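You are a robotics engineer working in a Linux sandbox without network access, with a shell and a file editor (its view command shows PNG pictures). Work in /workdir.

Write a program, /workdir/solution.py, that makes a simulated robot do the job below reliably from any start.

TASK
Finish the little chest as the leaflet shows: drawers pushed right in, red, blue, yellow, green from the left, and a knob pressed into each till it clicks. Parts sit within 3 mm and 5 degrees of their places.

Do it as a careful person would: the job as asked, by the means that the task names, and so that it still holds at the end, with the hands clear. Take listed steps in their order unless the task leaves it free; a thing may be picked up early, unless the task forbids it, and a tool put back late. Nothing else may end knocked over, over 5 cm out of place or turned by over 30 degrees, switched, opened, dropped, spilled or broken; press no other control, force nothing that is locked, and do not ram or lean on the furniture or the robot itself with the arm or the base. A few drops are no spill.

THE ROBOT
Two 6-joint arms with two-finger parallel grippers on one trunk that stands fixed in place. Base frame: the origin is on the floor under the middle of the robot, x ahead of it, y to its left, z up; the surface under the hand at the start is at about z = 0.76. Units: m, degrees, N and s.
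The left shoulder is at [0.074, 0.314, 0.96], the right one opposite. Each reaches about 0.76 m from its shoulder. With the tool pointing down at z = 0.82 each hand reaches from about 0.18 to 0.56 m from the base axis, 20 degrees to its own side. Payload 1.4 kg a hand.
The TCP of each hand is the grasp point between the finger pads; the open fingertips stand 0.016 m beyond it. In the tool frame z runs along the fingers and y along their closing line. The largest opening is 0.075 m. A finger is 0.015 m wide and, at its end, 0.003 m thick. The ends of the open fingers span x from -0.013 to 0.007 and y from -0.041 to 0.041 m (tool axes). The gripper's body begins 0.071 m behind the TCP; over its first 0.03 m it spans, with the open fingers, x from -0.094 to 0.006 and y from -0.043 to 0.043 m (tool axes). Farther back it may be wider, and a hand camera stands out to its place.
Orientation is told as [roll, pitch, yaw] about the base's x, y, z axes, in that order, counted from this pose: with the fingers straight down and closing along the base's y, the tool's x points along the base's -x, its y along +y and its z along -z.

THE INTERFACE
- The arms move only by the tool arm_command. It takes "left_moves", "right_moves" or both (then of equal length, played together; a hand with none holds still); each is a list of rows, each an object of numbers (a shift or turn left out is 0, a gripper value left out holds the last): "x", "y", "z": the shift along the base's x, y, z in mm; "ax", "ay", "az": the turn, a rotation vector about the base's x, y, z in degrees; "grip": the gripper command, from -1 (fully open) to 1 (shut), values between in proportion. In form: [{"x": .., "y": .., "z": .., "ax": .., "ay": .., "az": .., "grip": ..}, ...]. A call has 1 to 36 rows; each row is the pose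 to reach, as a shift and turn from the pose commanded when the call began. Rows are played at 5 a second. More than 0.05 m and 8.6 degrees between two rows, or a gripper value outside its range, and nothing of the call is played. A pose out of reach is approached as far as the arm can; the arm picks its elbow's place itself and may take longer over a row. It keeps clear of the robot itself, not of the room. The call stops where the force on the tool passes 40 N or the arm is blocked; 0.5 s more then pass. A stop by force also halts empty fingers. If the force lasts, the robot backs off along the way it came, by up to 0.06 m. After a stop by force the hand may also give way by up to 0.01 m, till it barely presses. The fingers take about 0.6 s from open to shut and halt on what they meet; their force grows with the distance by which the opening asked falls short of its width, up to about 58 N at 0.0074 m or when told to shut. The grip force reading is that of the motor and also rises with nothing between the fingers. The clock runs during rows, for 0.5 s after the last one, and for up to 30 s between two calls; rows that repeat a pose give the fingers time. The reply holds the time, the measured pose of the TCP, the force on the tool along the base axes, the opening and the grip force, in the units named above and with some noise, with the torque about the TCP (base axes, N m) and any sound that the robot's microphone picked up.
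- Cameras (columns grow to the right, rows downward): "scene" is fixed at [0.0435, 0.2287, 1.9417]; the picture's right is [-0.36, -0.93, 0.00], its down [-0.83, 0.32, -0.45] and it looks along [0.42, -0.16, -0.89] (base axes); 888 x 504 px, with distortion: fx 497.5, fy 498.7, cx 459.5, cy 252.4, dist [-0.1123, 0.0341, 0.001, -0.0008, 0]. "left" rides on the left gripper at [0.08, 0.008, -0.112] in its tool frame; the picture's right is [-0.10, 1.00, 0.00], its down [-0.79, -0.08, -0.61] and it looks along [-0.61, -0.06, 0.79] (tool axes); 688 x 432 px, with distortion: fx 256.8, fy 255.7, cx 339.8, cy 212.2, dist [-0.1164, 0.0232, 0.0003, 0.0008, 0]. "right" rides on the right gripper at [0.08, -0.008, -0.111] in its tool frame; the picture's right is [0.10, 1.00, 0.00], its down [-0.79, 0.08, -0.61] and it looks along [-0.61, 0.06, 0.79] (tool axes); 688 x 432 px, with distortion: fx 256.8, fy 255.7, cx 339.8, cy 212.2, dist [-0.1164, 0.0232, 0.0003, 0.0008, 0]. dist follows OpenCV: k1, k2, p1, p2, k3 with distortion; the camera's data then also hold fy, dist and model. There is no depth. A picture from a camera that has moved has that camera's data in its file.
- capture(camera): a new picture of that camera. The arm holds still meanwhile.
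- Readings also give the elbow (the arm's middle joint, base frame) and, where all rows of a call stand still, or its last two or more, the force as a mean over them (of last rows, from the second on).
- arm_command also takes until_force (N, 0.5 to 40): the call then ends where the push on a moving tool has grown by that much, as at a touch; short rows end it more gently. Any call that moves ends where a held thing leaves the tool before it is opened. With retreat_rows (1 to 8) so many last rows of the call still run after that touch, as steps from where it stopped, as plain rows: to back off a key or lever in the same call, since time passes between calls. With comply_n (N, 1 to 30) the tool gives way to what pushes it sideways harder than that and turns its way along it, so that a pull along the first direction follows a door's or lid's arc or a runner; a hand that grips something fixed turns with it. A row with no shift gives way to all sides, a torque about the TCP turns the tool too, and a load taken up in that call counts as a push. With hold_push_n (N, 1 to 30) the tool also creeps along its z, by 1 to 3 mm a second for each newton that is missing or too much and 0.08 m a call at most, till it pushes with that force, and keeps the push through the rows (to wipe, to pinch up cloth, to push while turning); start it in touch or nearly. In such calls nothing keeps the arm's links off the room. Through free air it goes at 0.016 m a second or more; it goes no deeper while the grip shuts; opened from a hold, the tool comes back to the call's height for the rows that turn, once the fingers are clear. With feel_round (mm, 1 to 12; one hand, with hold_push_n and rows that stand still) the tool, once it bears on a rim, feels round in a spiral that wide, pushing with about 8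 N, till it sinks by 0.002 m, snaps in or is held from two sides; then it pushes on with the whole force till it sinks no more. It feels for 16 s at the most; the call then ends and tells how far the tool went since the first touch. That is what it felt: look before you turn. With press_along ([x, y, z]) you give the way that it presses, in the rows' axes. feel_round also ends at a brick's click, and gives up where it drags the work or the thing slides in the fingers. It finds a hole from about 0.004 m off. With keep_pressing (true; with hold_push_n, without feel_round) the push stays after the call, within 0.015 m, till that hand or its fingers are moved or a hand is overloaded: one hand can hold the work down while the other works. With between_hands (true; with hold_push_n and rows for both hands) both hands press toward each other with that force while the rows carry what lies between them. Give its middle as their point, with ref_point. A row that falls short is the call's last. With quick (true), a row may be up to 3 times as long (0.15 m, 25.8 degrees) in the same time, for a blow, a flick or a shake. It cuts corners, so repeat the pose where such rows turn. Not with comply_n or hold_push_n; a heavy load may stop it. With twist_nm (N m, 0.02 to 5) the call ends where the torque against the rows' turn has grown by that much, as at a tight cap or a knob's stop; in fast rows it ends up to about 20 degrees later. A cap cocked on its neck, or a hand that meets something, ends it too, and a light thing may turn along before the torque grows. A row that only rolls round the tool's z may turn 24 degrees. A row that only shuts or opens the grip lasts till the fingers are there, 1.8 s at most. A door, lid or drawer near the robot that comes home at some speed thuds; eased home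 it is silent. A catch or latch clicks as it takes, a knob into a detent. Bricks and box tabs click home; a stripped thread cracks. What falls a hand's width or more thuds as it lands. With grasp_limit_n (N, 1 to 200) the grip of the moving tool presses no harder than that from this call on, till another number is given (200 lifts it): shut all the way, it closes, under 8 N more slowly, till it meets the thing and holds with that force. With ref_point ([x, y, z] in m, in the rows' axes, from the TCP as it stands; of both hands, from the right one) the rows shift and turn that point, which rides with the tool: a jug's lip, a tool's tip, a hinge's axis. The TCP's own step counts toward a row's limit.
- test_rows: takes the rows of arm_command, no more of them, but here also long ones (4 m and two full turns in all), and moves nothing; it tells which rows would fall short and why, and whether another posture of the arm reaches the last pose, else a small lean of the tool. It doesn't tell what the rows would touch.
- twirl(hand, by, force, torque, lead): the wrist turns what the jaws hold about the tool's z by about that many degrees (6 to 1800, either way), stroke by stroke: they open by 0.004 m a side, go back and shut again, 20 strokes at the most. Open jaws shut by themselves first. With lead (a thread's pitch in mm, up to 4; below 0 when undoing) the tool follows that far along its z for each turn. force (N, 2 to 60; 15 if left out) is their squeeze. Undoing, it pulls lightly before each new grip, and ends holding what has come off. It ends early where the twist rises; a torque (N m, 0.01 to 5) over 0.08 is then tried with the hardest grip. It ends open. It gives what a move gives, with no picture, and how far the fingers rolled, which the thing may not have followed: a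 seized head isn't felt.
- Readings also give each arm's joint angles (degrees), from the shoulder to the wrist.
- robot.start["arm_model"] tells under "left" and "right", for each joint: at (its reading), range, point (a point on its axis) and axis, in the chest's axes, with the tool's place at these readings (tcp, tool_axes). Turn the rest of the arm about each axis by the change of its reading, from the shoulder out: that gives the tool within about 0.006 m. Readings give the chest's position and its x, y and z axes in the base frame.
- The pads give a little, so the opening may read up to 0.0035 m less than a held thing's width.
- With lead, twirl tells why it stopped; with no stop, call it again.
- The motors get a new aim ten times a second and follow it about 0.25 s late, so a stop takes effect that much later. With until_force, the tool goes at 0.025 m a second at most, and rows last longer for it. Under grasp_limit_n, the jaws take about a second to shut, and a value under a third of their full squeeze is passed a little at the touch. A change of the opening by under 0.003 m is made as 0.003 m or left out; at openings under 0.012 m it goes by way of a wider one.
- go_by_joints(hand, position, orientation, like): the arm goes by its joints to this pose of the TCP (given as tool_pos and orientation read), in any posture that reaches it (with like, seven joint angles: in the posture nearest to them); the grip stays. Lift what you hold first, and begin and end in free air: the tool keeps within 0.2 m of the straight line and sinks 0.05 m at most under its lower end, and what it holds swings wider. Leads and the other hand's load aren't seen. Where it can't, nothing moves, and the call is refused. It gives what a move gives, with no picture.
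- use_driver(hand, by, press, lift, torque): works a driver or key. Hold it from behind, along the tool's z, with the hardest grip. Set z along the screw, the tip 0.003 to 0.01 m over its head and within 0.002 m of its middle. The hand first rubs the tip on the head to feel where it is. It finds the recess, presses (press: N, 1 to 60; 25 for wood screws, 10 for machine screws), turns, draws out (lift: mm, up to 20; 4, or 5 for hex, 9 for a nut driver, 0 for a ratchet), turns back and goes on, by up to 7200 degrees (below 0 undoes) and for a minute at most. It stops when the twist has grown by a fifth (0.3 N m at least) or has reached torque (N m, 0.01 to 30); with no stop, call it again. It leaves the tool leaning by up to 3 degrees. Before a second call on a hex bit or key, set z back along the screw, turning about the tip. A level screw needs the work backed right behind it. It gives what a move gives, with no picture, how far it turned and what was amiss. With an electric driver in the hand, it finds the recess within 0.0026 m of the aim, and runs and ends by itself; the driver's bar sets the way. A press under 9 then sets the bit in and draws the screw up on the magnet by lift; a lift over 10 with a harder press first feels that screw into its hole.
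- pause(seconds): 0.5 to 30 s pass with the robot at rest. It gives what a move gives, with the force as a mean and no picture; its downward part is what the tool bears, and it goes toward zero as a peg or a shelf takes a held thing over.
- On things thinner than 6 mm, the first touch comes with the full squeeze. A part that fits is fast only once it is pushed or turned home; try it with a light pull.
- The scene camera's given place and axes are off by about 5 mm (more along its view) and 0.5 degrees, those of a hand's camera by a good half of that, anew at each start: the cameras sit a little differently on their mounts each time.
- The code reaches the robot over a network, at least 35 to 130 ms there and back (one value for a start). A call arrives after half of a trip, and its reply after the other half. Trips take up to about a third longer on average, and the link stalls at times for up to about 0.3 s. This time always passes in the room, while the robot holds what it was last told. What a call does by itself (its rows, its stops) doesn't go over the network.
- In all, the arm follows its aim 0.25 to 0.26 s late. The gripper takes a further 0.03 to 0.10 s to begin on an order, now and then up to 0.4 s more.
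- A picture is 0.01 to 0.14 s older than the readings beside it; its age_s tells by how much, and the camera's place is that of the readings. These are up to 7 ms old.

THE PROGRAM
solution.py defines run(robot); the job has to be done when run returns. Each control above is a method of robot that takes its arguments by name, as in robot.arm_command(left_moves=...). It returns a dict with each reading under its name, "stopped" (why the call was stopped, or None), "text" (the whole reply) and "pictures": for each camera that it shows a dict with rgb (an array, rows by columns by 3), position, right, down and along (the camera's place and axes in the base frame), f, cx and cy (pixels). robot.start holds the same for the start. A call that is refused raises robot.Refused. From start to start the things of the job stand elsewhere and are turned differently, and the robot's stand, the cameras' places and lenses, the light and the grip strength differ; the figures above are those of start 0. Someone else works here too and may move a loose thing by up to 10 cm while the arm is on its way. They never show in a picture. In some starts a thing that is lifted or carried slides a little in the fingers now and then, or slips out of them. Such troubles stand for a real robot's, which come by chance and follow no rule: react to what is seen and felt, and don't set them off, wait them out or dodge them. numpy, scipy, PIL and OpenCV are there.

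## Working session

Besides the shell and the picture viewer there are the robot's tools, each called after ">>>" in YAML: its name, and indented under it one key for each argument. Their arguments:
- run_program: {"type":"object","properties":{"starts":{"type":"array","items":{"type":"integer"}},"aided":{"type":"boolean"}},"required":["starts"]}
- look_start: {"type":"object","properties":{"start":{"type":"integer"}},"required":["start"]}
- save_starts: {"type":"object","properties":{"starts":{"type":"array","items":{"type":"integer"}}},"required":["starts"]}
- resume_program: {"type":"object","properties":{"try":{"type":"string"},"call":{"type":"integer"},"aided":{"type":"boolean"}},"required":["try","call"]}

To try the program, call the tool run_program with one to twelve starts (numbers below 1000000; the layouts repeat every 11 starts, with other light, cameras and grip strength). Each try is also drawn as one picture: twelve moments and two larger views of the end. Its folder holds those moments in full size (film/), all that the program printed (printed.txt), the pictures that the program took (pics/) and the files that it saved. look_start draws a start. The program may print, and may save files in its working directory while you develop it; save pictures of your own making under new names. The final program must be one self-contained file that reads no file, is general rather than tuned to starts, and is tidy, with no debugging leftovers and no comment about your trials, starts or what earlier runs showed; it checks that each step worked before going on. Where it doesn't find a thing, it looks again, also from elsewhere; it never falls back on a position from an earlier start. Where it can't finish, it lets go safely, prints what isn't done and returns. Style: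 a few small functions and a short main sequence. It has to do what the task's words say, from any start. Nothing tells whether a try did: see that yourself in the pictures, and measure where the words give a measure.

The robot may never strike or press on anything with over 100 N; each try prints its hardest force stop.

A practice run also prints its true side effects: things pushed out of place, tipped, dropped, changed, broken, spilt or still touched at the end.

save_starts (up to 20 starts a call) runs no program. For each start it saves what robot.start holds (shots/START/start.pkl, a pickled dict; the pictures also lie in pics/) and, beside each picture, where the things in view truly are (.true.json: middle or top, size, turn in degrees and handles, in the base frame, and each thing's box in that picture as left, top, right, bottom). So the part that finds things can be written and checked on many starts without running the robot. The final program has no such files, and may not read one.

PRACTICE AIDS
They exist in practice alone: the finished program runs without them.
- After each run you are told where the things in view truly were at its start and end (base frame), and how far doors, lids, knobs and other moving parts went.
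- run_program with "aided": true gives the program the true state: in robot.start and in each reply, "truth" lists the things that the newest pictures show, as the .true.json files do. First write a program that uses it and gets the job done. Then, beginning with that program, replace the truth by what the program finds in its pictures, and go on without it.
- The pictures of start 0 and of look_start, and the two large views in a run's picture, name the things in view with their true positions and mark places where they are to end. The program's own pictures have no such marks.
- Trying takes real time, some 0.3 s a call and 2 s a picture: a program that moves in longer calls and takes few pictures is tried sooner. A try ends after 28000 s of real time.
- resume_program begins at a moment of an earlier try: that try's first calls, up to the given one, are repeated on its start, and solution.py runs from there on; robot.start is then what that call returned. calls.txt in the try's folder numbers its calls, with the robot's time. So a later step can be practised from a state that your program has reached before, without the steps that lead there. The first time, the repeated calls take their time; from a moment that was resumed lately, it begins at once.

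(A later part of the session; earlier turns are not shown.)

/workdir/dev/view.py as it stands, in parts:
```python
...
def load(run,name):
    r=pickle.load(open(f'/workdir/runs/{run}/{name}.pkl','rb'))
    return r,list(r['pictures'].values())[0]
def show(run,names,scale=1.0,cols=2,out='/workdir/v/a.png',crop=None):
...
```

```bash
cd /workdir/dev; cat vis0.py vis1.py; cat e4.py
```

```text
import numpy as np, cv2
from scipy.spatial.transform import Rotation as Rot
from scipy.ndimage import map_coordinates
def rigid(R=np.eye(3),t=(0,0,0)):
    T=np.eye(4); T[:3,:3]=R; T[:3,3]=t; return T
def apply(T,P): return np.asarray(P)@T[:3,:3].T+T[:3,3]
inv=np.linalg.inv
def twist(v): return rigid(Rot.from_rotvec(v[3:]).as_matrix(),v[:3])
def untwist(T): return np.r_[T[:3,3],Rot.from_matrix(T[:3,:3]).as_rotvec()]
def fmt(T):
    v=untwist(T); return '[%7.1f %7.1f %7.1f | %5.1f %5.1f %5.1f]'%(*(v[:3]*1000),*np.degrees(v[3:]))
def campose(p):
    R=np.column_stack([p['right'],p['down'],p['along']]); U,_,V=np.linalg.svd(R)
    return rigid(U@V,p['position'])
def proj(p,P):
    z=np.maximum(P[...,2],1e-3); x=P[...,0]/z; y=P[...,1]/z
    k1,k2,p1,p2,k3=p['dist']; r2=np.minimum(x*x+y*y,9); g=1+r2*(k1+r2*(k2+r2*k3))
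    return np.stack([p['f']*(x*g+2*p1*x*y+p2*(r2+2*x*x))+p['cx'],p['fy']*(y*g+p1*(r2+2*y*y)+2*p2*x*y)+p['cy']],-1)
def rays(p,uv):
    K=np.array([[p['f'],0,p['cx']],[0,p['fy'],p['cy']],[0,0,1]])
    q=cv2.undistortPointsIter(np.array(uv,float).reshape(-1,1,2),K,np.array(p['dist'],float),None,None,(3,50,1e-9)).reshape(-1,2)
    return np.c_[q,np.ones(len(q))]
from vis0 import *
class Model:
    def __init__(s,lines,boxes=(),step=.008):
        P,D,I=[],[],[]
        for k,(a,b) in enumerate(lines):
            a,b=np.array(a)/1000,np.array(b)/1000
            n=max(1,int(round(np.linalg.norm(b-a)/step)))
            for i in range(n):
                P.append(a+(b-a)*(i+.5)/n); D.append((b-a)/n*.4); I.append(k)
        s.P,s.D,s.I=np.array(P),np.array(D),np.array(I)
        s.boxes=np.array(boxes,float).reshape(-1,3,2)/1000
def blocked(eye,P,boxes,shrink=3e-4):
    if not len(boxes): return np.zeros(len(P),bool)
    d=(P-eye)[:,None,:]; d=np.where(np.abs(d)<1e-9,1e-9,d)
    a=(boxes[:,:,0]+shrink-eye)/d; b=(boxes[:,:,1]-shrink-eye)/d
    lo=np.minimum(a,b).max(2); hi=np.maximum(a,b).min(2)
    return ((lo<hi)&(lo<1)&(hi>0)).any(1)
def loop(*pts): return [(pts[i],pts[(i+1)%len(pts)]) for i in range(len(pts))]
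def chest_model(t=6.,w=55.2,h=43.2,f=12.,dep=73.,fw=18.,bx=-93.5,board=True,fi=0.,step=.008):
    W=2*w+2.5*t; z0=f+t; z1=z0+h; H=z1+t
    L=loop((0,W,H),(0,-W,H),(dep,-W,H),(dep,W,H))+[((0,W,f),(0,-W,f))]
    B=[((0,dep),(-W,W),(z1,H)),((0,dep),(-W,W),(f,z0)),((dep-t,dep),(-W,W),(f,H))]
    for s in (1,-1):
        L+=[((0,s*W,f),(0,s*W,H)),((0,s*(W-fi),0),(0,s*(W-fw),0)),((0,s*(W-fw),0),(0,s*(W-fw),f)),((0,s*(W-fi),0),(0,s*(W-fi),f))]
    for i in range(4):
        a=W-t-i*(w+t); b=a-w
        L+=loop((0,a,z0),(0,b,z0),(0,b,z1),(0,a,z1))
    for i in range(5):
        a=W-i*(w+t); B.append(((0,dep),(a-t,a),(f,H)))
    if board:
        L+=[((bx,330,0),(bx,-330,0)),((bx,330,0),(bx+180,330,0)),((bx,-330,0),(bx+180,-330,0))]
    return Model(L,B,step)
def drawer_model(wt=4.,ft=8.,rt=4.,c=3.,hr=3.3,hz=0.,cl=4.):
    a,h,d=27,21,66
    L=loop((0,a,h),(0,-a,h),(0,-a,-h),(0,a,-h))
    for s in (1,-1):
        L+=[((0,s*a,h),(d-cl,s*a,h)),((0,s*a,-h),(d-cl,s*a,-h))]
    L+=loop((ft,a-wt,h),(ft,wt-a,h),(d-rt,wt-a,h),(d-rt,a-wt,h))
    k=np.radians(np.arange(0,360,45))
    L+=loop(*[(0,hr/np.cos(np.pi/8)*np.cos(x),hz+hr/np.cos(np.pi/8)*np.sin(x)) for x in k])
    B=[((0,ft),(-a,a),(-h,h)),((0,d-cl),(a-wt,a),(-h,h)),((0,d-cl),(-a,wt-a),(-h,h)),((0,d-cl),(-a,a),(-h,3-h))]
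    return Model(L,B,.006)
def finger_hulls(width):
    H=[]
    for s in (1,-1):
        y=width/2
        H.append([(x,s*(y+d),z) for x,d,z in [(.007,0,.016),(-.013,0,.016),(.007,.004,.016),(-.013,.004,.016),(.007,0,-.056),(.007,.028,-.056),(-.07,0,-.04),(-.07,.028,-.056)]])
    H.append([(x,y,z) for x in (.007,-.09) for y in (-.06,.06) for z in (-.056,-.075)])
    H.append([(x,y,z) for x in (.007,-.09) for y in (-.045,.045) for z in (-.07,-.13)])
    return [np.array(h) for h in H]
def hull_mask(p,Pc_list,grow):
    m=np.zeros(p['rgb'].shape[:2],np.uint8)
    for P in Pc_list:
        i,j=np.triu_indices(len(P),1)
        Q=np.concatenate([P[i]+(P[j]-P[i])*a for a in (0,.25,.5,.75,1)]); Q=Q[Q[:,2]>.01]
        cv2.fillConvexPoly(m,cv2.convexHull(proj(p,Q).astype(np.int32)),1)
    return cv2.dilate(m,np.ones((2*grow+1,)*2,np.uint8))>0
def prep(p):
    if 'lg' not in p:
        p['lg']=cv2.GaussianBlur(np.log(p['rgb'].astype(np.float32)+30),(0,0),.7)
    return p['lg']
def visible(p,T,m,mask):
    Pc=apply(T,m.P); uv=proj(p,Pc); H,W=p['rgb'].shape[:2]
    ok=(Pc[:,2]>.02)&(uv[:,0]>6)&(uv[:,0]<W-7)&(uv[:,1]>6)&(uv[:,1]<H-7)
    ok&=~blocked(inv(T)[:3,3],m.P,m.boxes)
    if mask is not None:
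        k=np.nonzero(ok)[0]; ok[k]=~mask[uv[k,1].astype(int),uv[k,0].astype(int)]
    return ok
def measure(p,T,P,D,r):
    uv=proj(p,apply(T,P)); t=(proj(p,apply(T,P+D))-proj(p,apply(T,P-D)))/2
    n=np.c_[-t[:,1],t[:,0]]/np.maximum(np.linalg.norm(t,axis=1),1e-6)[:,None]
    d=np.arange(-r-1,r+1.01,.5)
    g=(uv[:,None,None]+t[:,None,None]*np.linspace(-1,1,5)[None,:,None,None]+n[:,None,None]*d[None,None,:,None]).astype(np.float32)
    v=cv2.remap(prep(p),g[...,0].reshape(len(P),-1),g[...,1].reshape(len(P),-1),cv2.INTER_CUBIC,borderMode=cv2.BORDER_REPLICATE).reshape(len(P),5,len(d),3).mean(1)
    e=np.linalg.norm(v[:,2:]-v[:,:-2],axis=2); d=d[1:-1]
    peak=(e[:,1:-1]>=e[:,:-2])&(e[:,1:-1]>e[:,2:])
    sc=np.where(peak,np.sqrt(e[:,1:-1])*np.exp(-.5*(d[1:-1]/(.6*r))**2),0)
    k=sc.argmax(1)+1; i=np.arange(len(P))
    a,b,c=e[i,k-1],e[i,k],e[i,k+1]
    off=d[k]+.25*(a-c)/np.minimum(a-2*b+c,-1e-9)
    w=np.where(sc.max(1)>0,np.clip((b-.025)/.08,0,1),0)
    return uv+n*np.where(w>0,off,0)[:,None],n,w
def fit(p,T0,m,mask=None,sig=(.02,.02,.02,.2,.2,.2),radii=(8,6,4,3,2,2),Tp=None):
    T=T0; Tp=T0 if Tp is None else Tp
    for r in radii:
        ok=visible(p,T,m,mask); P,D=m.P[ok],m.D[ok]
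        q,n,w=measure(p,T,P,D,r)
        for it in range(4):
            res=((proj(p,apply(T,P))-q)*n).sum(1)
            J=np.stack([(((proj(p,apply(T@twist(e*1e-5),P))-q)*n).sum(1)-res)/1e-5 for e in np.eye(6)],1)
            ww=w/(1+(res/(.3*r))**2)**2
            S=1/np.array(sig)**2
            A=J.T@(J*ww[:,None])+np.diag(S)
            T=T@twist(-np.linalg.solve(A,J.T@(ww*res)+S*untwist(inv(Tp)@T)))
    good=(w>0)*np.exp(-.5*(res/.8)**2)
    return T,dict(score=(good*w).mean(),n=len(P),cov=inv(A),q=q,nrm=n,w=ww,ok=ok,res=res)
def draw(p,items,S=2,mask=None):
    im=cv2.resize(p['rgb'][...,::-1],None,fx=S,fy=S,interpolation=cv2.INTER_CUBIC)
    if mask is not None:
        c,_=cv2.findContours(cv2.resize(mask.astype(np.uint8),None,fx=S,fy=S),cv2.RETR_LIST,cv2.CHAIN_APPROX_SIMPLE); cv2.drawContours(im,c,-1,(255,0,255))
    for T,m in items:
        ok=visible(p,T,m,mask)
        a=(proj(p,apply(T,(m.P-m.D)[ok]))+.5)*S-.5; b=(proj(p,apply(T,(m.P+m.D)[ok]))+.5)*S-.5
        for x,y in zip(a,b): cv2.line(im,tuple(np.round(x*16).astype(int)),tuple(np.round(y*16).astype(int)),(0,255,255),1,cv2.LINE_AA,4)
    return im[::-1,::-1].copy()
def edge_maps(p,blur):
    key=('em',blur)
    if key not in p:
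        g=cv2.GaussianBlur(prep(p),(0,0),.8); gx=cv2.Sobel(g,cv2.CV_32F,1,0)/8; gy=cv2.Sobel(g,cv2.CV_32F,0,1)/8
        E=np.stack([np.linalg.norm(gx*np.cos(a)+gy*np.sin(a),axis=2) for a in np.arange(8)*np.pi/8])
        E=np.clip(E-np.roll(E,4,0),0,None); E=E/(E+.05)
        p[key]=np.stack([cv2.GaussianBlur(e,(0,0),blur)-.7*cv2.GaussianBlur(e,(0,0),3*blur+4) for e in E])
    return p[key]
def search(p,T0,m,mask,sig,n=3000,keep=6,seed=0):
    rng=np.random.default_rng(seed); sig=np.array(sig)
    ok=np.nonzero(visible(p,T0,m,None))[0]; ok=rng.permutation(ok)[:160]
    P,D=m.P[ok],m.D[ok]
    t=proj(p,apply(T0,P+D))-proj(p,apply(T0,P-D)); b=np.round(np.arctan2(t[:,0],-t[:,1])/np.pi*8).astype(int)%8
    V=rng.normal(size=(n,6))*sig; H,W=p['rgb'].shape[:2]
    for blur,spread in ((5,.3),(3,.15),(2,.08),(1.2,0)):
        E=edge_maps(p,blur)
        if mask is not None: E=E*~mask
        Q=np.einsum('kij,nj->kni',Rot.from_rotvec(V[:,3:]).as_matrix(),P)+V[:,None,:3]
        uv=np.round(proj(p,apply(T0,Q))).astype(int)
        sc=E[b,np.clip(uv[...,1],0,H-1),np.clip(uv[...,0],0,W-1)].mean(1)
        order=np.argsort(-sc)
        if spread:
            V=V[order[:n//30]].repeat(30,0); V=V+rng.normal(size=V.shape)*sig*spread
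    out=[]
    for v in V[order[:200]]:
        if all(np.linalg.norm((v-u)/sig)>.6 for u in out): out.append(v)
        if len(out)==keep: break
    return [T0@twist(v) for v in out]
def locate(p,T0,m,mask,sig):
    fits=[fit(p,T,m,mask,sig=np.array(sig)*1.0,Tp=T0,radii=(6,4,3,2,2)) for T in search(p,T0,m,mask,sig)]
    return max(fits,key=lambda f:f[1]['score'])
MOUNT={'left':twist(np.array([0.0802, 0.0078, -0.11165, -0.49668, -0.5475, 1.60148])),'right':twist(np.array([0.08018, -0.00785, -0.11167, -0.5338, -0.4841, 1.41518]))}

import pickle
def line(a,T,step=25):
    g=gap(a.reading,T); n=int(max(1,np.ceil(norm(g[:3])/step),np.ceil(norm(g[3:])/5)))
    return [moved(a.reading,g*i/n) for i in range(1,n+1)]
def jrows(a,offs):
    aim=a.joints.forward(a.angles)[0]
    a.play([dict(zip(("x", "y", "z", "ax", "ay", "az"), gap(aim,a.joints.forward(a.angles+o)[0]).round(3).tolist())) for o in offs])
def comp(a,T,scale,n,dead):
    F=FRICTION_LAG*scale; q0=a.angles; e=a.joints.inverse(T,q0)[0]-q0
    lead=np.where(abs(e)>dead,F*np.sign(e),0); d=np.where(abs(e)>dead,e,0)+lead-a.lag
    jrows(a,[d*(.5-.5*np.cos(np.pi*i/n)) for i in range(1,n+1)])
    a.lag=np.clip(a.lag+d-(a.angles-q0),-F,F)
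    a.lag=np.where((a.angles-q0)*lead>.15*F,lead,a.lag)
def dither(a,T,amp,n,rep):
    e=a.joints.inverse(T,a.angles)[0]-a.angles
    F=FRICTION_LAG*[1,1,-1,1,1,1]
    jrows(a,[e+F*amp*(1-i/n*.8)*(-1)**i for i in range(n) for _ in range(rep)]+[e])
def run(robot):
    rng=np.random.default_rng(1); log=[]
    a=Arm(robot,'right')
    a.follow(line(a,moved(a.reading,(0,0,90))))
    T0=tool((410,-20,900),48); a.follow(line(a,T0))
    S={'c.6 n1':lambda T:comp(a,T,.6,1,.04),'c.6 n5':lambda T:comp(a,T,.6,5,.08),'c.8 n10':lambda T:comp(a,T,.8,10,.08),'c.3 n4':lambda T:comp(a,T,.3,4,.06),
       'd1.6 16x1':lambda T:dither(a,T,1.6,16,1),'d2.5 24x1':lambda T:dither(a,T,2.5,24,1),'d1.5 12x2':lambda T:dither(a,T,1.5,12,2)}
    for name,f in S.items():
        E=[]
        for k in range(10):
            T=moved(T0,rng.normal(size=3)*(3 if k%2 else 8)); e=[]
            for it in range(4):
                f(T); g=gap(a.reading,T); e.append([norm(g[:3]),norm(g[1:3]),norm(g[3:])])
            E.append(e)
        E=np.array(E); print(name,'3d/yz/rot',E.mean(0).T.round(2).tolist(),'max',E.max(0)[:,0].round(1))
```

```bash
cd /workdir/dev; cat m9.py; cat m5.py; cat view.py; cat e1.py; cat lib0.py; python -c "
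import json;d=json.load(open('/workdir/shots/0/pics/000_scene.true.json'));print(json.dumps(d)[:5000])"
```

```text
from vis1 import *
import pickle
from scipy.optimize import least_squares
def fingers(ya=41.,yb=44.5,yb2=45.,yc=57.,yd=38.,ye=38.,ye2=38.,yf=40.,zt=16.):
    L=[]
    for s in (1,-1):
        L+=[((7,s*ya,13),(7,s*yb,-11)),((7,s*yb2,-15),(7,s*yc,-42)),((4,s*yd,16),(-8,s*ye,16)),((-13,s*ye2,13),(-50,s*yf,-17)),((7,s*38.6,zt),(7,s*39.9,zt))]
    return Model(L,step=.005)
items=[]
for h in ('left','right'):
    for s in range(20):
        p=pickle.load(open(f'/workdir/shots/{s}/start.pkl','rb'))['pictures'][h]
        items.append([p,inv(MOUNT[h]),h,s])
par=dict(ya=41.,yb=44.5,yb2=45.,yc=57.,yd=38.,ye=38.,ye2=38.,yf=40.,zt=16.)
sig=(.003,.003,.003,.001,.001,.001)
for it in items: it.append(locate(it[0],it[1],fingers(),None,sig)[0])
for rnd in range(6):
    m=fingers(**par); obs=[]
    for it in items:
        T,i=fit(it[0],it[4],m,None,sig=sig,Tp=it[1],radii=(6,4,3) if rnd<3 else (4,3,2)); it[4]=T
        if i['score']>.3: obs.append((it[0],T,i,it[1]))
    K=list(par)
    def f(x):
        mm=fingers(**dict(zip(K,x))); out=[]; off=[]
        for k,(p,T,i,T0) in enumerate(obs):
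            v=np.r_[x[len(K)+3*k:][:3]*1e-3,0,0,0]
            out.append(((proj(p,apply(T@twist(v),mm.P[i['ok']]))-i['q'])*i['nrm']).sum(1)*np.sqrt(i['w'])); off.append(untwist(inv(T0)@T@twist(v))[:3]*1000)
        return np.r_[np.concatenate(out),np.ravel(off)*.3]
    r=least_squares(f,np.r_[list(par.values()),np.zeros(3*len(obs))],max_nfev=5,loss='soft_l1',f_scale=1)
    par=dict(zip(K,r.x)); print(len(obs),{k:round(float(v),2) for k,v in par.items()},np.sqrt((r.fun**2).mean()))
O=np.array([untwist(inv(T0)@T) for p,T,i,T0 in obs]); print(O.mean(0)*1000,O.std(0)*1000,np.abs(O).max(0)*1000,np.round([i['score'] for _,_,i,_ in obs],2))
m=fingers(**par)
cv2.imwrite('/workdir/v/a.png',np.hstack([draw(items[k][0],[(items[k][4],m)],3)[330:830,480:1440] for k in (0,25)]))
from m4 import *
def join(*ms):
    m=Model([((0,0,0),(1,0,0))]); 
    m.P=np.concatenate([x.P+t for x,t in ms]); m.D=np.concatenate([x.D for x,t in ms]); m.boxes=np.concatenate([x.boxes+np.array(t)[None,:,None] for x,t in ms]); return m
def holder_model(px=66.,pt=8.,pw=15.,ph=46.,sx=50.,sw=2.5):
    L=loop((px,pw,ph),(px,-pw,ph),(px+pt,-pw,ph),(px+pt,pw,ph))+[((px,pw,0),(px,pw,ph)),((px,-pw,0),(px,-pw,ph)),((px,pw,0),(px,-pw,0))]
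    for s in (1,-1): L+=[((px+pt,s*pw,0),(px+pt,s*pw,ph))]
    return Model(L,[((px,px+pt),(-pw,pw),(0,ph)),((44,60),(-11,11),(20,43)),((47,54),(-4,4),(0,22))])
def full(bx=-93.5,bz=0.,bx2=-93.5,bz2=-14.,by=330.,bb=86.5,dx=-73.7,px=66.,pt=8.,pw=15.,ph=46.,f=12.,dep=72.6,fw=18.5,h=43.2):
    b=Model([((bx,330,bz),(bx,-330,bz)),((bx2,330,bz2),(bx2,-330,bz2)),((-93,by,0),(86,by,0)),((-93,-by,0),(86,-by,0)),((bb,330,0),(bb,-330,0))])
    d=drawer_model(wt=3.,ft=8.,rt=4.,hr=3.15); hm=holder_model(px,pt,pw,ph)
    return join((chest_model(board=False,f=f,dep=dep,fw=fw,h=h),(0,0,0)),(b,(0,0,0)),*[(d,(dx/1000,y,.021)) for y in (.2,.285,-.2,-.285)],*[(hm,(0,y,0)) for y in (.21,.275,-.21,-.275)])
if __name__=='__main__':
    poses=pickle.load(open('poses3.pkl','rb')); items=[]; M=MOUNT['right']
    for n in poses:
        r,p=load('003_start7',n)
        mask=hull_mask(p,[apply(inv(M),h) for h in finger_hulls(0 if n=='c4' else .075)],3)
        T,i=fit(p,poses[n],full(),mask); items.append((p,T,mask)); poses[n]=T
    pickle.dump(poses,open('poses3b.pkl','wb'))
    # knob silhouettes on the plane through its axis
    out=[]
    for n,plane in (('k3','z'),('k2','z'),('k0','x'),('c2','x')):
        r,p=load('003_start7',n); s=10
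        if plane=='z':
            Y,X=np.meshgrid(-210+25-np.arange(500)/s,85-np.arange(500)/s); P=np.stack([X,Y,0*X+31.5],-1)
        else:
            Y,Z=np.meshgrid(-210+25-np.arange(500)/s,50-np.arange(500)/s); P=np.stack([0*Z+66,Y,Z],-1)
        mm=proj(p,apply(poses[n],P/1000)).astype(np.float32)
        im=cv2.convertScaleAbs(cv2.remap(p['rgb'][...,::-1],mm[...,0],mm[...,1],cv2.INTER_CUBIC),alpha=1.2)
        for k in range(0,500,50):
            cv2.line(im,(0,k),(500,k),(255,255,0)) if plane=='z' else cv2.line(im,(0,k),(120,k),(255,255,0))
            cv2.putText(im,str((85 if plane=='z' else 50)-k//10),(2,k-2),0,.5,(255,255,255)); cv2.line(im,(k,0),(k,60),(255,255,0))
        out.append(im[:, 50:450])
    cv2.imwrite('/workdir/v/a.png',np.hstack(out))
    par=bundle(full,dict(bx=-93.5,bz=0.,bx2=-93.5,bz2=-14.,by=330.,bb=86.5,dx=-73.7,px=66.,pt=8.,pw=15.,ph=46.,f=12.,dep=72.6,fw=18.5,h=43.2),items,'bx bz bx2 bz2 by bb dx px pt pw ph f dep fw h'.split())
    cv2.imwrite('/workdir/v/b.png',np.hstack([draw(items[k][0],[(items[k][1],full(**par))],2.5,items[k][2])[350:1000,500:1500] for k in (7,5)]))
import pickle,cv2,numpy as np,sys
def load(run,name):
    r=pickle.load(open(f'/workdir/runs/{run}/{name}.pkl','rb'))
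    return r,list(r['pictures'].values())[0]
def show(run,names,scale=1.0,cols=2,out='/workdir/v/a.png',crop=None):
    ims=[]
    for n in names:
        im=load(run,n)[1]['rgb'][::-1,::-1,::-1]
        if crop: im=im[crop[1]:crop[3],crop[0]:crop[2]]
        im=cv2.resize(im,None,fx=scale,fy=scale,interpolation=cv2.INTER_CUBIC)
        cv2.putText(im,n,(5,20),0,.7,(0,0,255),2); ims.append(im)
    while len(ims)%cols: ims.append(ims[0]*0)
    cv2.imwrite(out,np.vstack([np.hstack(ims[i:i+cols]) for i in range(0,len(ims),cols)]))
def run(robot):
    R=Arm(robot,'right'); L=Arm(robot,'left')
    R.shift((0,0,50)); print(R.last['text'])
    R.goto((0.36,-0.3,0.93),ori(0,-40,0))
    R.goto((0.36,-0.05,0.90),ori(0,-40,0)); print(R.snap('c0')['text'])
    R.goto((0.40,-0.05,0.86),ori(0,-40,0)); R.snap('c1')
    R.goto((0.43,-0.05,0.845),ori(0,-45,0)); R.snap('c2')
    R.goto((0.43,-0.11,0.845),ori(0,-55,0)); R.snap('c3')
    R.shift((0,0,0),grip=1,hold=3); R.snap('c4')
    R.shift((0,0,0),grip=-1,hold=3)
    R.goto((0.43,-0.11,0.89),ori(0,-40,0))
    R.goto((0.36,-0.22,0.88),ori(0,-40,0)); R.snap('d0')
    R.goto((0.355,-0.22,0.84),ori(0,-40,0)); R.snap('d1')
    R.goto((0.36,-0.22,0.90),ori(0,-40,0))
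    R.goto((0.48,-0.23,0.885),ori(0,-30,0)); R.snap('k0')
    R.goto((0.49,-0.23,0.875),ori(0,0,0)); R.snap('k1')
    R.goto((0.49,-0.22,0.90),ori(0,0,-60)); R.snap('k2')
    R.goto((0.515,-0.225,0.88),ori(0,0,-90)); R.snap('k3')
    R.goto((0.49,-0.22,0.92),ori(0,0,0))
    R.goto((0.36,-0.08,0.92),ori(0,0,0))
    L.last=R.last
    L.shift((0,0,70))
    L.goto((0.36,0.10,0.96),ori(0,0,-90))
    L.goto((0.36,0.08,0.96),Rot.from_euler('z',-90,degrees=True).as_matrix()@ori(0,-45,0)); L.snap('g0')
    R.last=L.last
    R.shift((0,0,0),grip=1,hold=3); L.snap('g1'); L.snap('s1','scene')
import numpy as np, pickle, cv2
from scipy.spatial.transform import Rotation as Rot
R0=np.diag([-1.,1,-1])
def ori(r,p,y): return Rot.from_euler('xyz',[r,p,y],degrees=True).as_matrix()@R0
class Arm:
    def __init__(s,robot,hand):
        s.robot=robot; s.hand=hand; s.last=robot.start; s.n=0
    def pose(s):
        return np.array(s.last[s.hand+'_tool_pos']), ori(*s.last[s.hand+'_orientation'])
    def rows(s,rows,**kw):
        s.last=s.robot.arm_command(**{s.hand+'_moves':rows},**kw)
        r=s.last; h=s.hand
        print(h,'t',r['clock'],'pos',r[h+'_tool_pos'],'ori',r[h+'_orientation'],'F',r[h+'_contact_force'],'w',r[h+'_grip_width'],r[h+'_finger_force'],'stop',r['stopped'],list(r.get('pictures',{})))
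        return r
    def shift(s,d,w=(0,0,0),grip=None,step=25.,hold=0,**kw):
        d=np.array(d,float); w=np.array(w,float)
        n=int(max(1,np.ceil(np.linalg.norm(d)/step),np.ceil(np.linalg.norm(w)/6)))
        rows=[]
        for i in list(range(1,n+1))+[n]*hold:
            r=dict(zip(('x','y','z','ax','ay','az'),map(float,np.r_[d,w]*i/n)))
            if grip is not None: r['grip']=grip
            rows.append(r)
        return s.rows(rows,**kw)
    def goto(s,p,R,**kw):
        p0,Rm=s.pose()
        print('goto',np.round(p,4))
        return s.shift((np.array(p)-p0)*1000,np.degrees(Rot.from_matrix(R@Rm.T).as_rotvec()),**kw)
    def snap(s,name,cam=None):
        r=s.robot.capture(camera=cam or s.hand)
        pickle.dump(r,open(name+'.pkl','wb'))
        return r
{"time_s": 0.0, "things": [{"name": "red drawer", "centre": [0.418, -0.12, 0.821], "size": [0.054, 0.042, 0.066], "yaw": -90.0, "tilt": 90, "foot_top_z": [0.8, 0.842], "box": [526, 274, 559, 312]}, {"name": "blue drawer", "centre": [0.418, -0.205, 0.821], "size": [0.054, 0.042, 0.066], "yaw": -90.0, "tilt": 90, "foot_top_z": [0.8, 0.842], "box": [556, 263, 590, 300]}, {"name": "yellow drawer", "centre": [0.418, 0.28, 0.821], "size": [0.054, 0.042, 0.066], "yaw": -90.0, "tilt": 90, "foot_top_z": [0.8, 0.842], "box": [369, 331, 401, 369]}, {"name": "green drawer", "centre": [0.418, 0.365, 0.821], "size": [0.054, 0.042, 0.066], "yaw": -90.0, "tilt": 90, "foot_top_z": [0.8, 0.842], "box": [333, 344, 367, 382]}, {"name": "drawer knob", "centre": [0.518, 0.355, 0.832], "size": [0.02, 0.02, 0.03], "yaw": -90.0, "tilt": 90, "foot_top_z": [0.821, 0.842], "box": [338, 317, 347, 328]}, {"name": "drawer knob", "centre": [0.518, 0.29, 0.832], "size": [0.02, 0.02, 0.03], "yaw": -90.0, "tilt": 90, "foot_top_z": [0.821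, 0.842], "box": [364, 308, 373, 319]}, {"name": "drawer knob", "centre": [0.518, -0.13, 0.832], "size": [0.02, 0.02, 0.03], "yaw": -90.0, "tilt": 90, "foot_top_z": [0.821, 0.842], "box": [526, 251, 534, 262]}, {"name": "drawer knob", "centre": [0.518, -0.195, 0.832], "size": [0.02, 0.02, 0.03], "yaw": -90.0, "tilt": 90, "foot_top_z": [0.821, 0.842], "box": [549, 243, 557, 252]}, {"name": "drying box knob", "centre": [0.644, -0.304, 0.84], "handles": [[0.64, -0.304, 0.84]], "moves": "turns", "axis": [1.0, 0.0, 0.0], "pivot": [0.66, -0.304, 0.84], "now": -35.0, "shut_open": [-35.0, 35.0], "box": [563, 187, 575, 199]}, {"name": "drying box plug", "centre": [0.57, -0.498, 0.92], "size": [0.036, 0.04, 0.043], "yaw": -180.0, "tilt": 90, "foot_top_z": [0.9, 0.94], "box": [644, 167, 660, 180]}, {"name": "drying box cord", "centre": [0.622, -0.44, 0.791], "corners": [[0.72, -0.351, 0.8], [0.72, -0.351, 0.8], [0.563, -0.484, 0.798], [0.567, -0.487, 0.848]], "top_z": 0.89, "box": [579, 187, 596, 194]}, {"name": "paint cup", "centre": [0.57, 0.55, 0.79], "size": [0.064, 0.062, 0.06], "yaw": -90.0, "tilt": 0, "foot_top_z": [0.76, 0.82], "box": [246, 318, 278, 348]}, {"name": "drying box door", "centre": [0.651, -0.126, 0.887], "handles": [[0.61, -0.236, 0.887]], "moves": "turns", "axis": [0.0, 0.0, -1.0], "pivot": [0.646, 0.018, 0.776], "now": 0.0, "shut_open": [0.0, 110.0], "box": [453, 158, 561, 242]}, {"name": "34 mm flat brush", "centre": [0.328, 0.852, 0.774], "size": [0.222, 0.034, 0.012], "yaw": -155.0, "tilt": 0, "foot_top_z": [0.768, 0.78], "box": [129, 435, 187, 518]}, {"name": "glue bowl", "centre": [0.57, 0.665, 0.78], "size": [0.09, 0.088, 0.041], "yaw": -90.0, "tilt": 0, "foot_top_z": [0.76, 0.801], "box": [198, 330, 236, 368]}, {"name": "mixing cup", "centre": [0.582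, 0.458, 0.795], "size": [0.068, 0.066, 0.07], "yaw": -90.0, "tilt": 0, "foot_top_z": [0.76, 0.83], "box": [280, 298, 313, 333]}]}
```

View /workdir/start0/pics/000_scene.png

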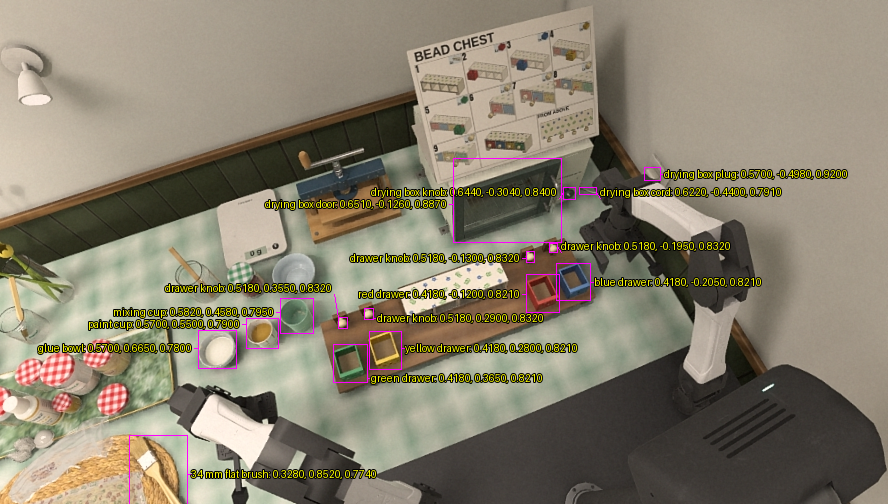

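```bash
cd /workdir/dev; python -c "
from view import *
show('003_start7',['c0','c2','d0','d1','k0','k3'],1.2,2)"
```

```text
(no output)
```

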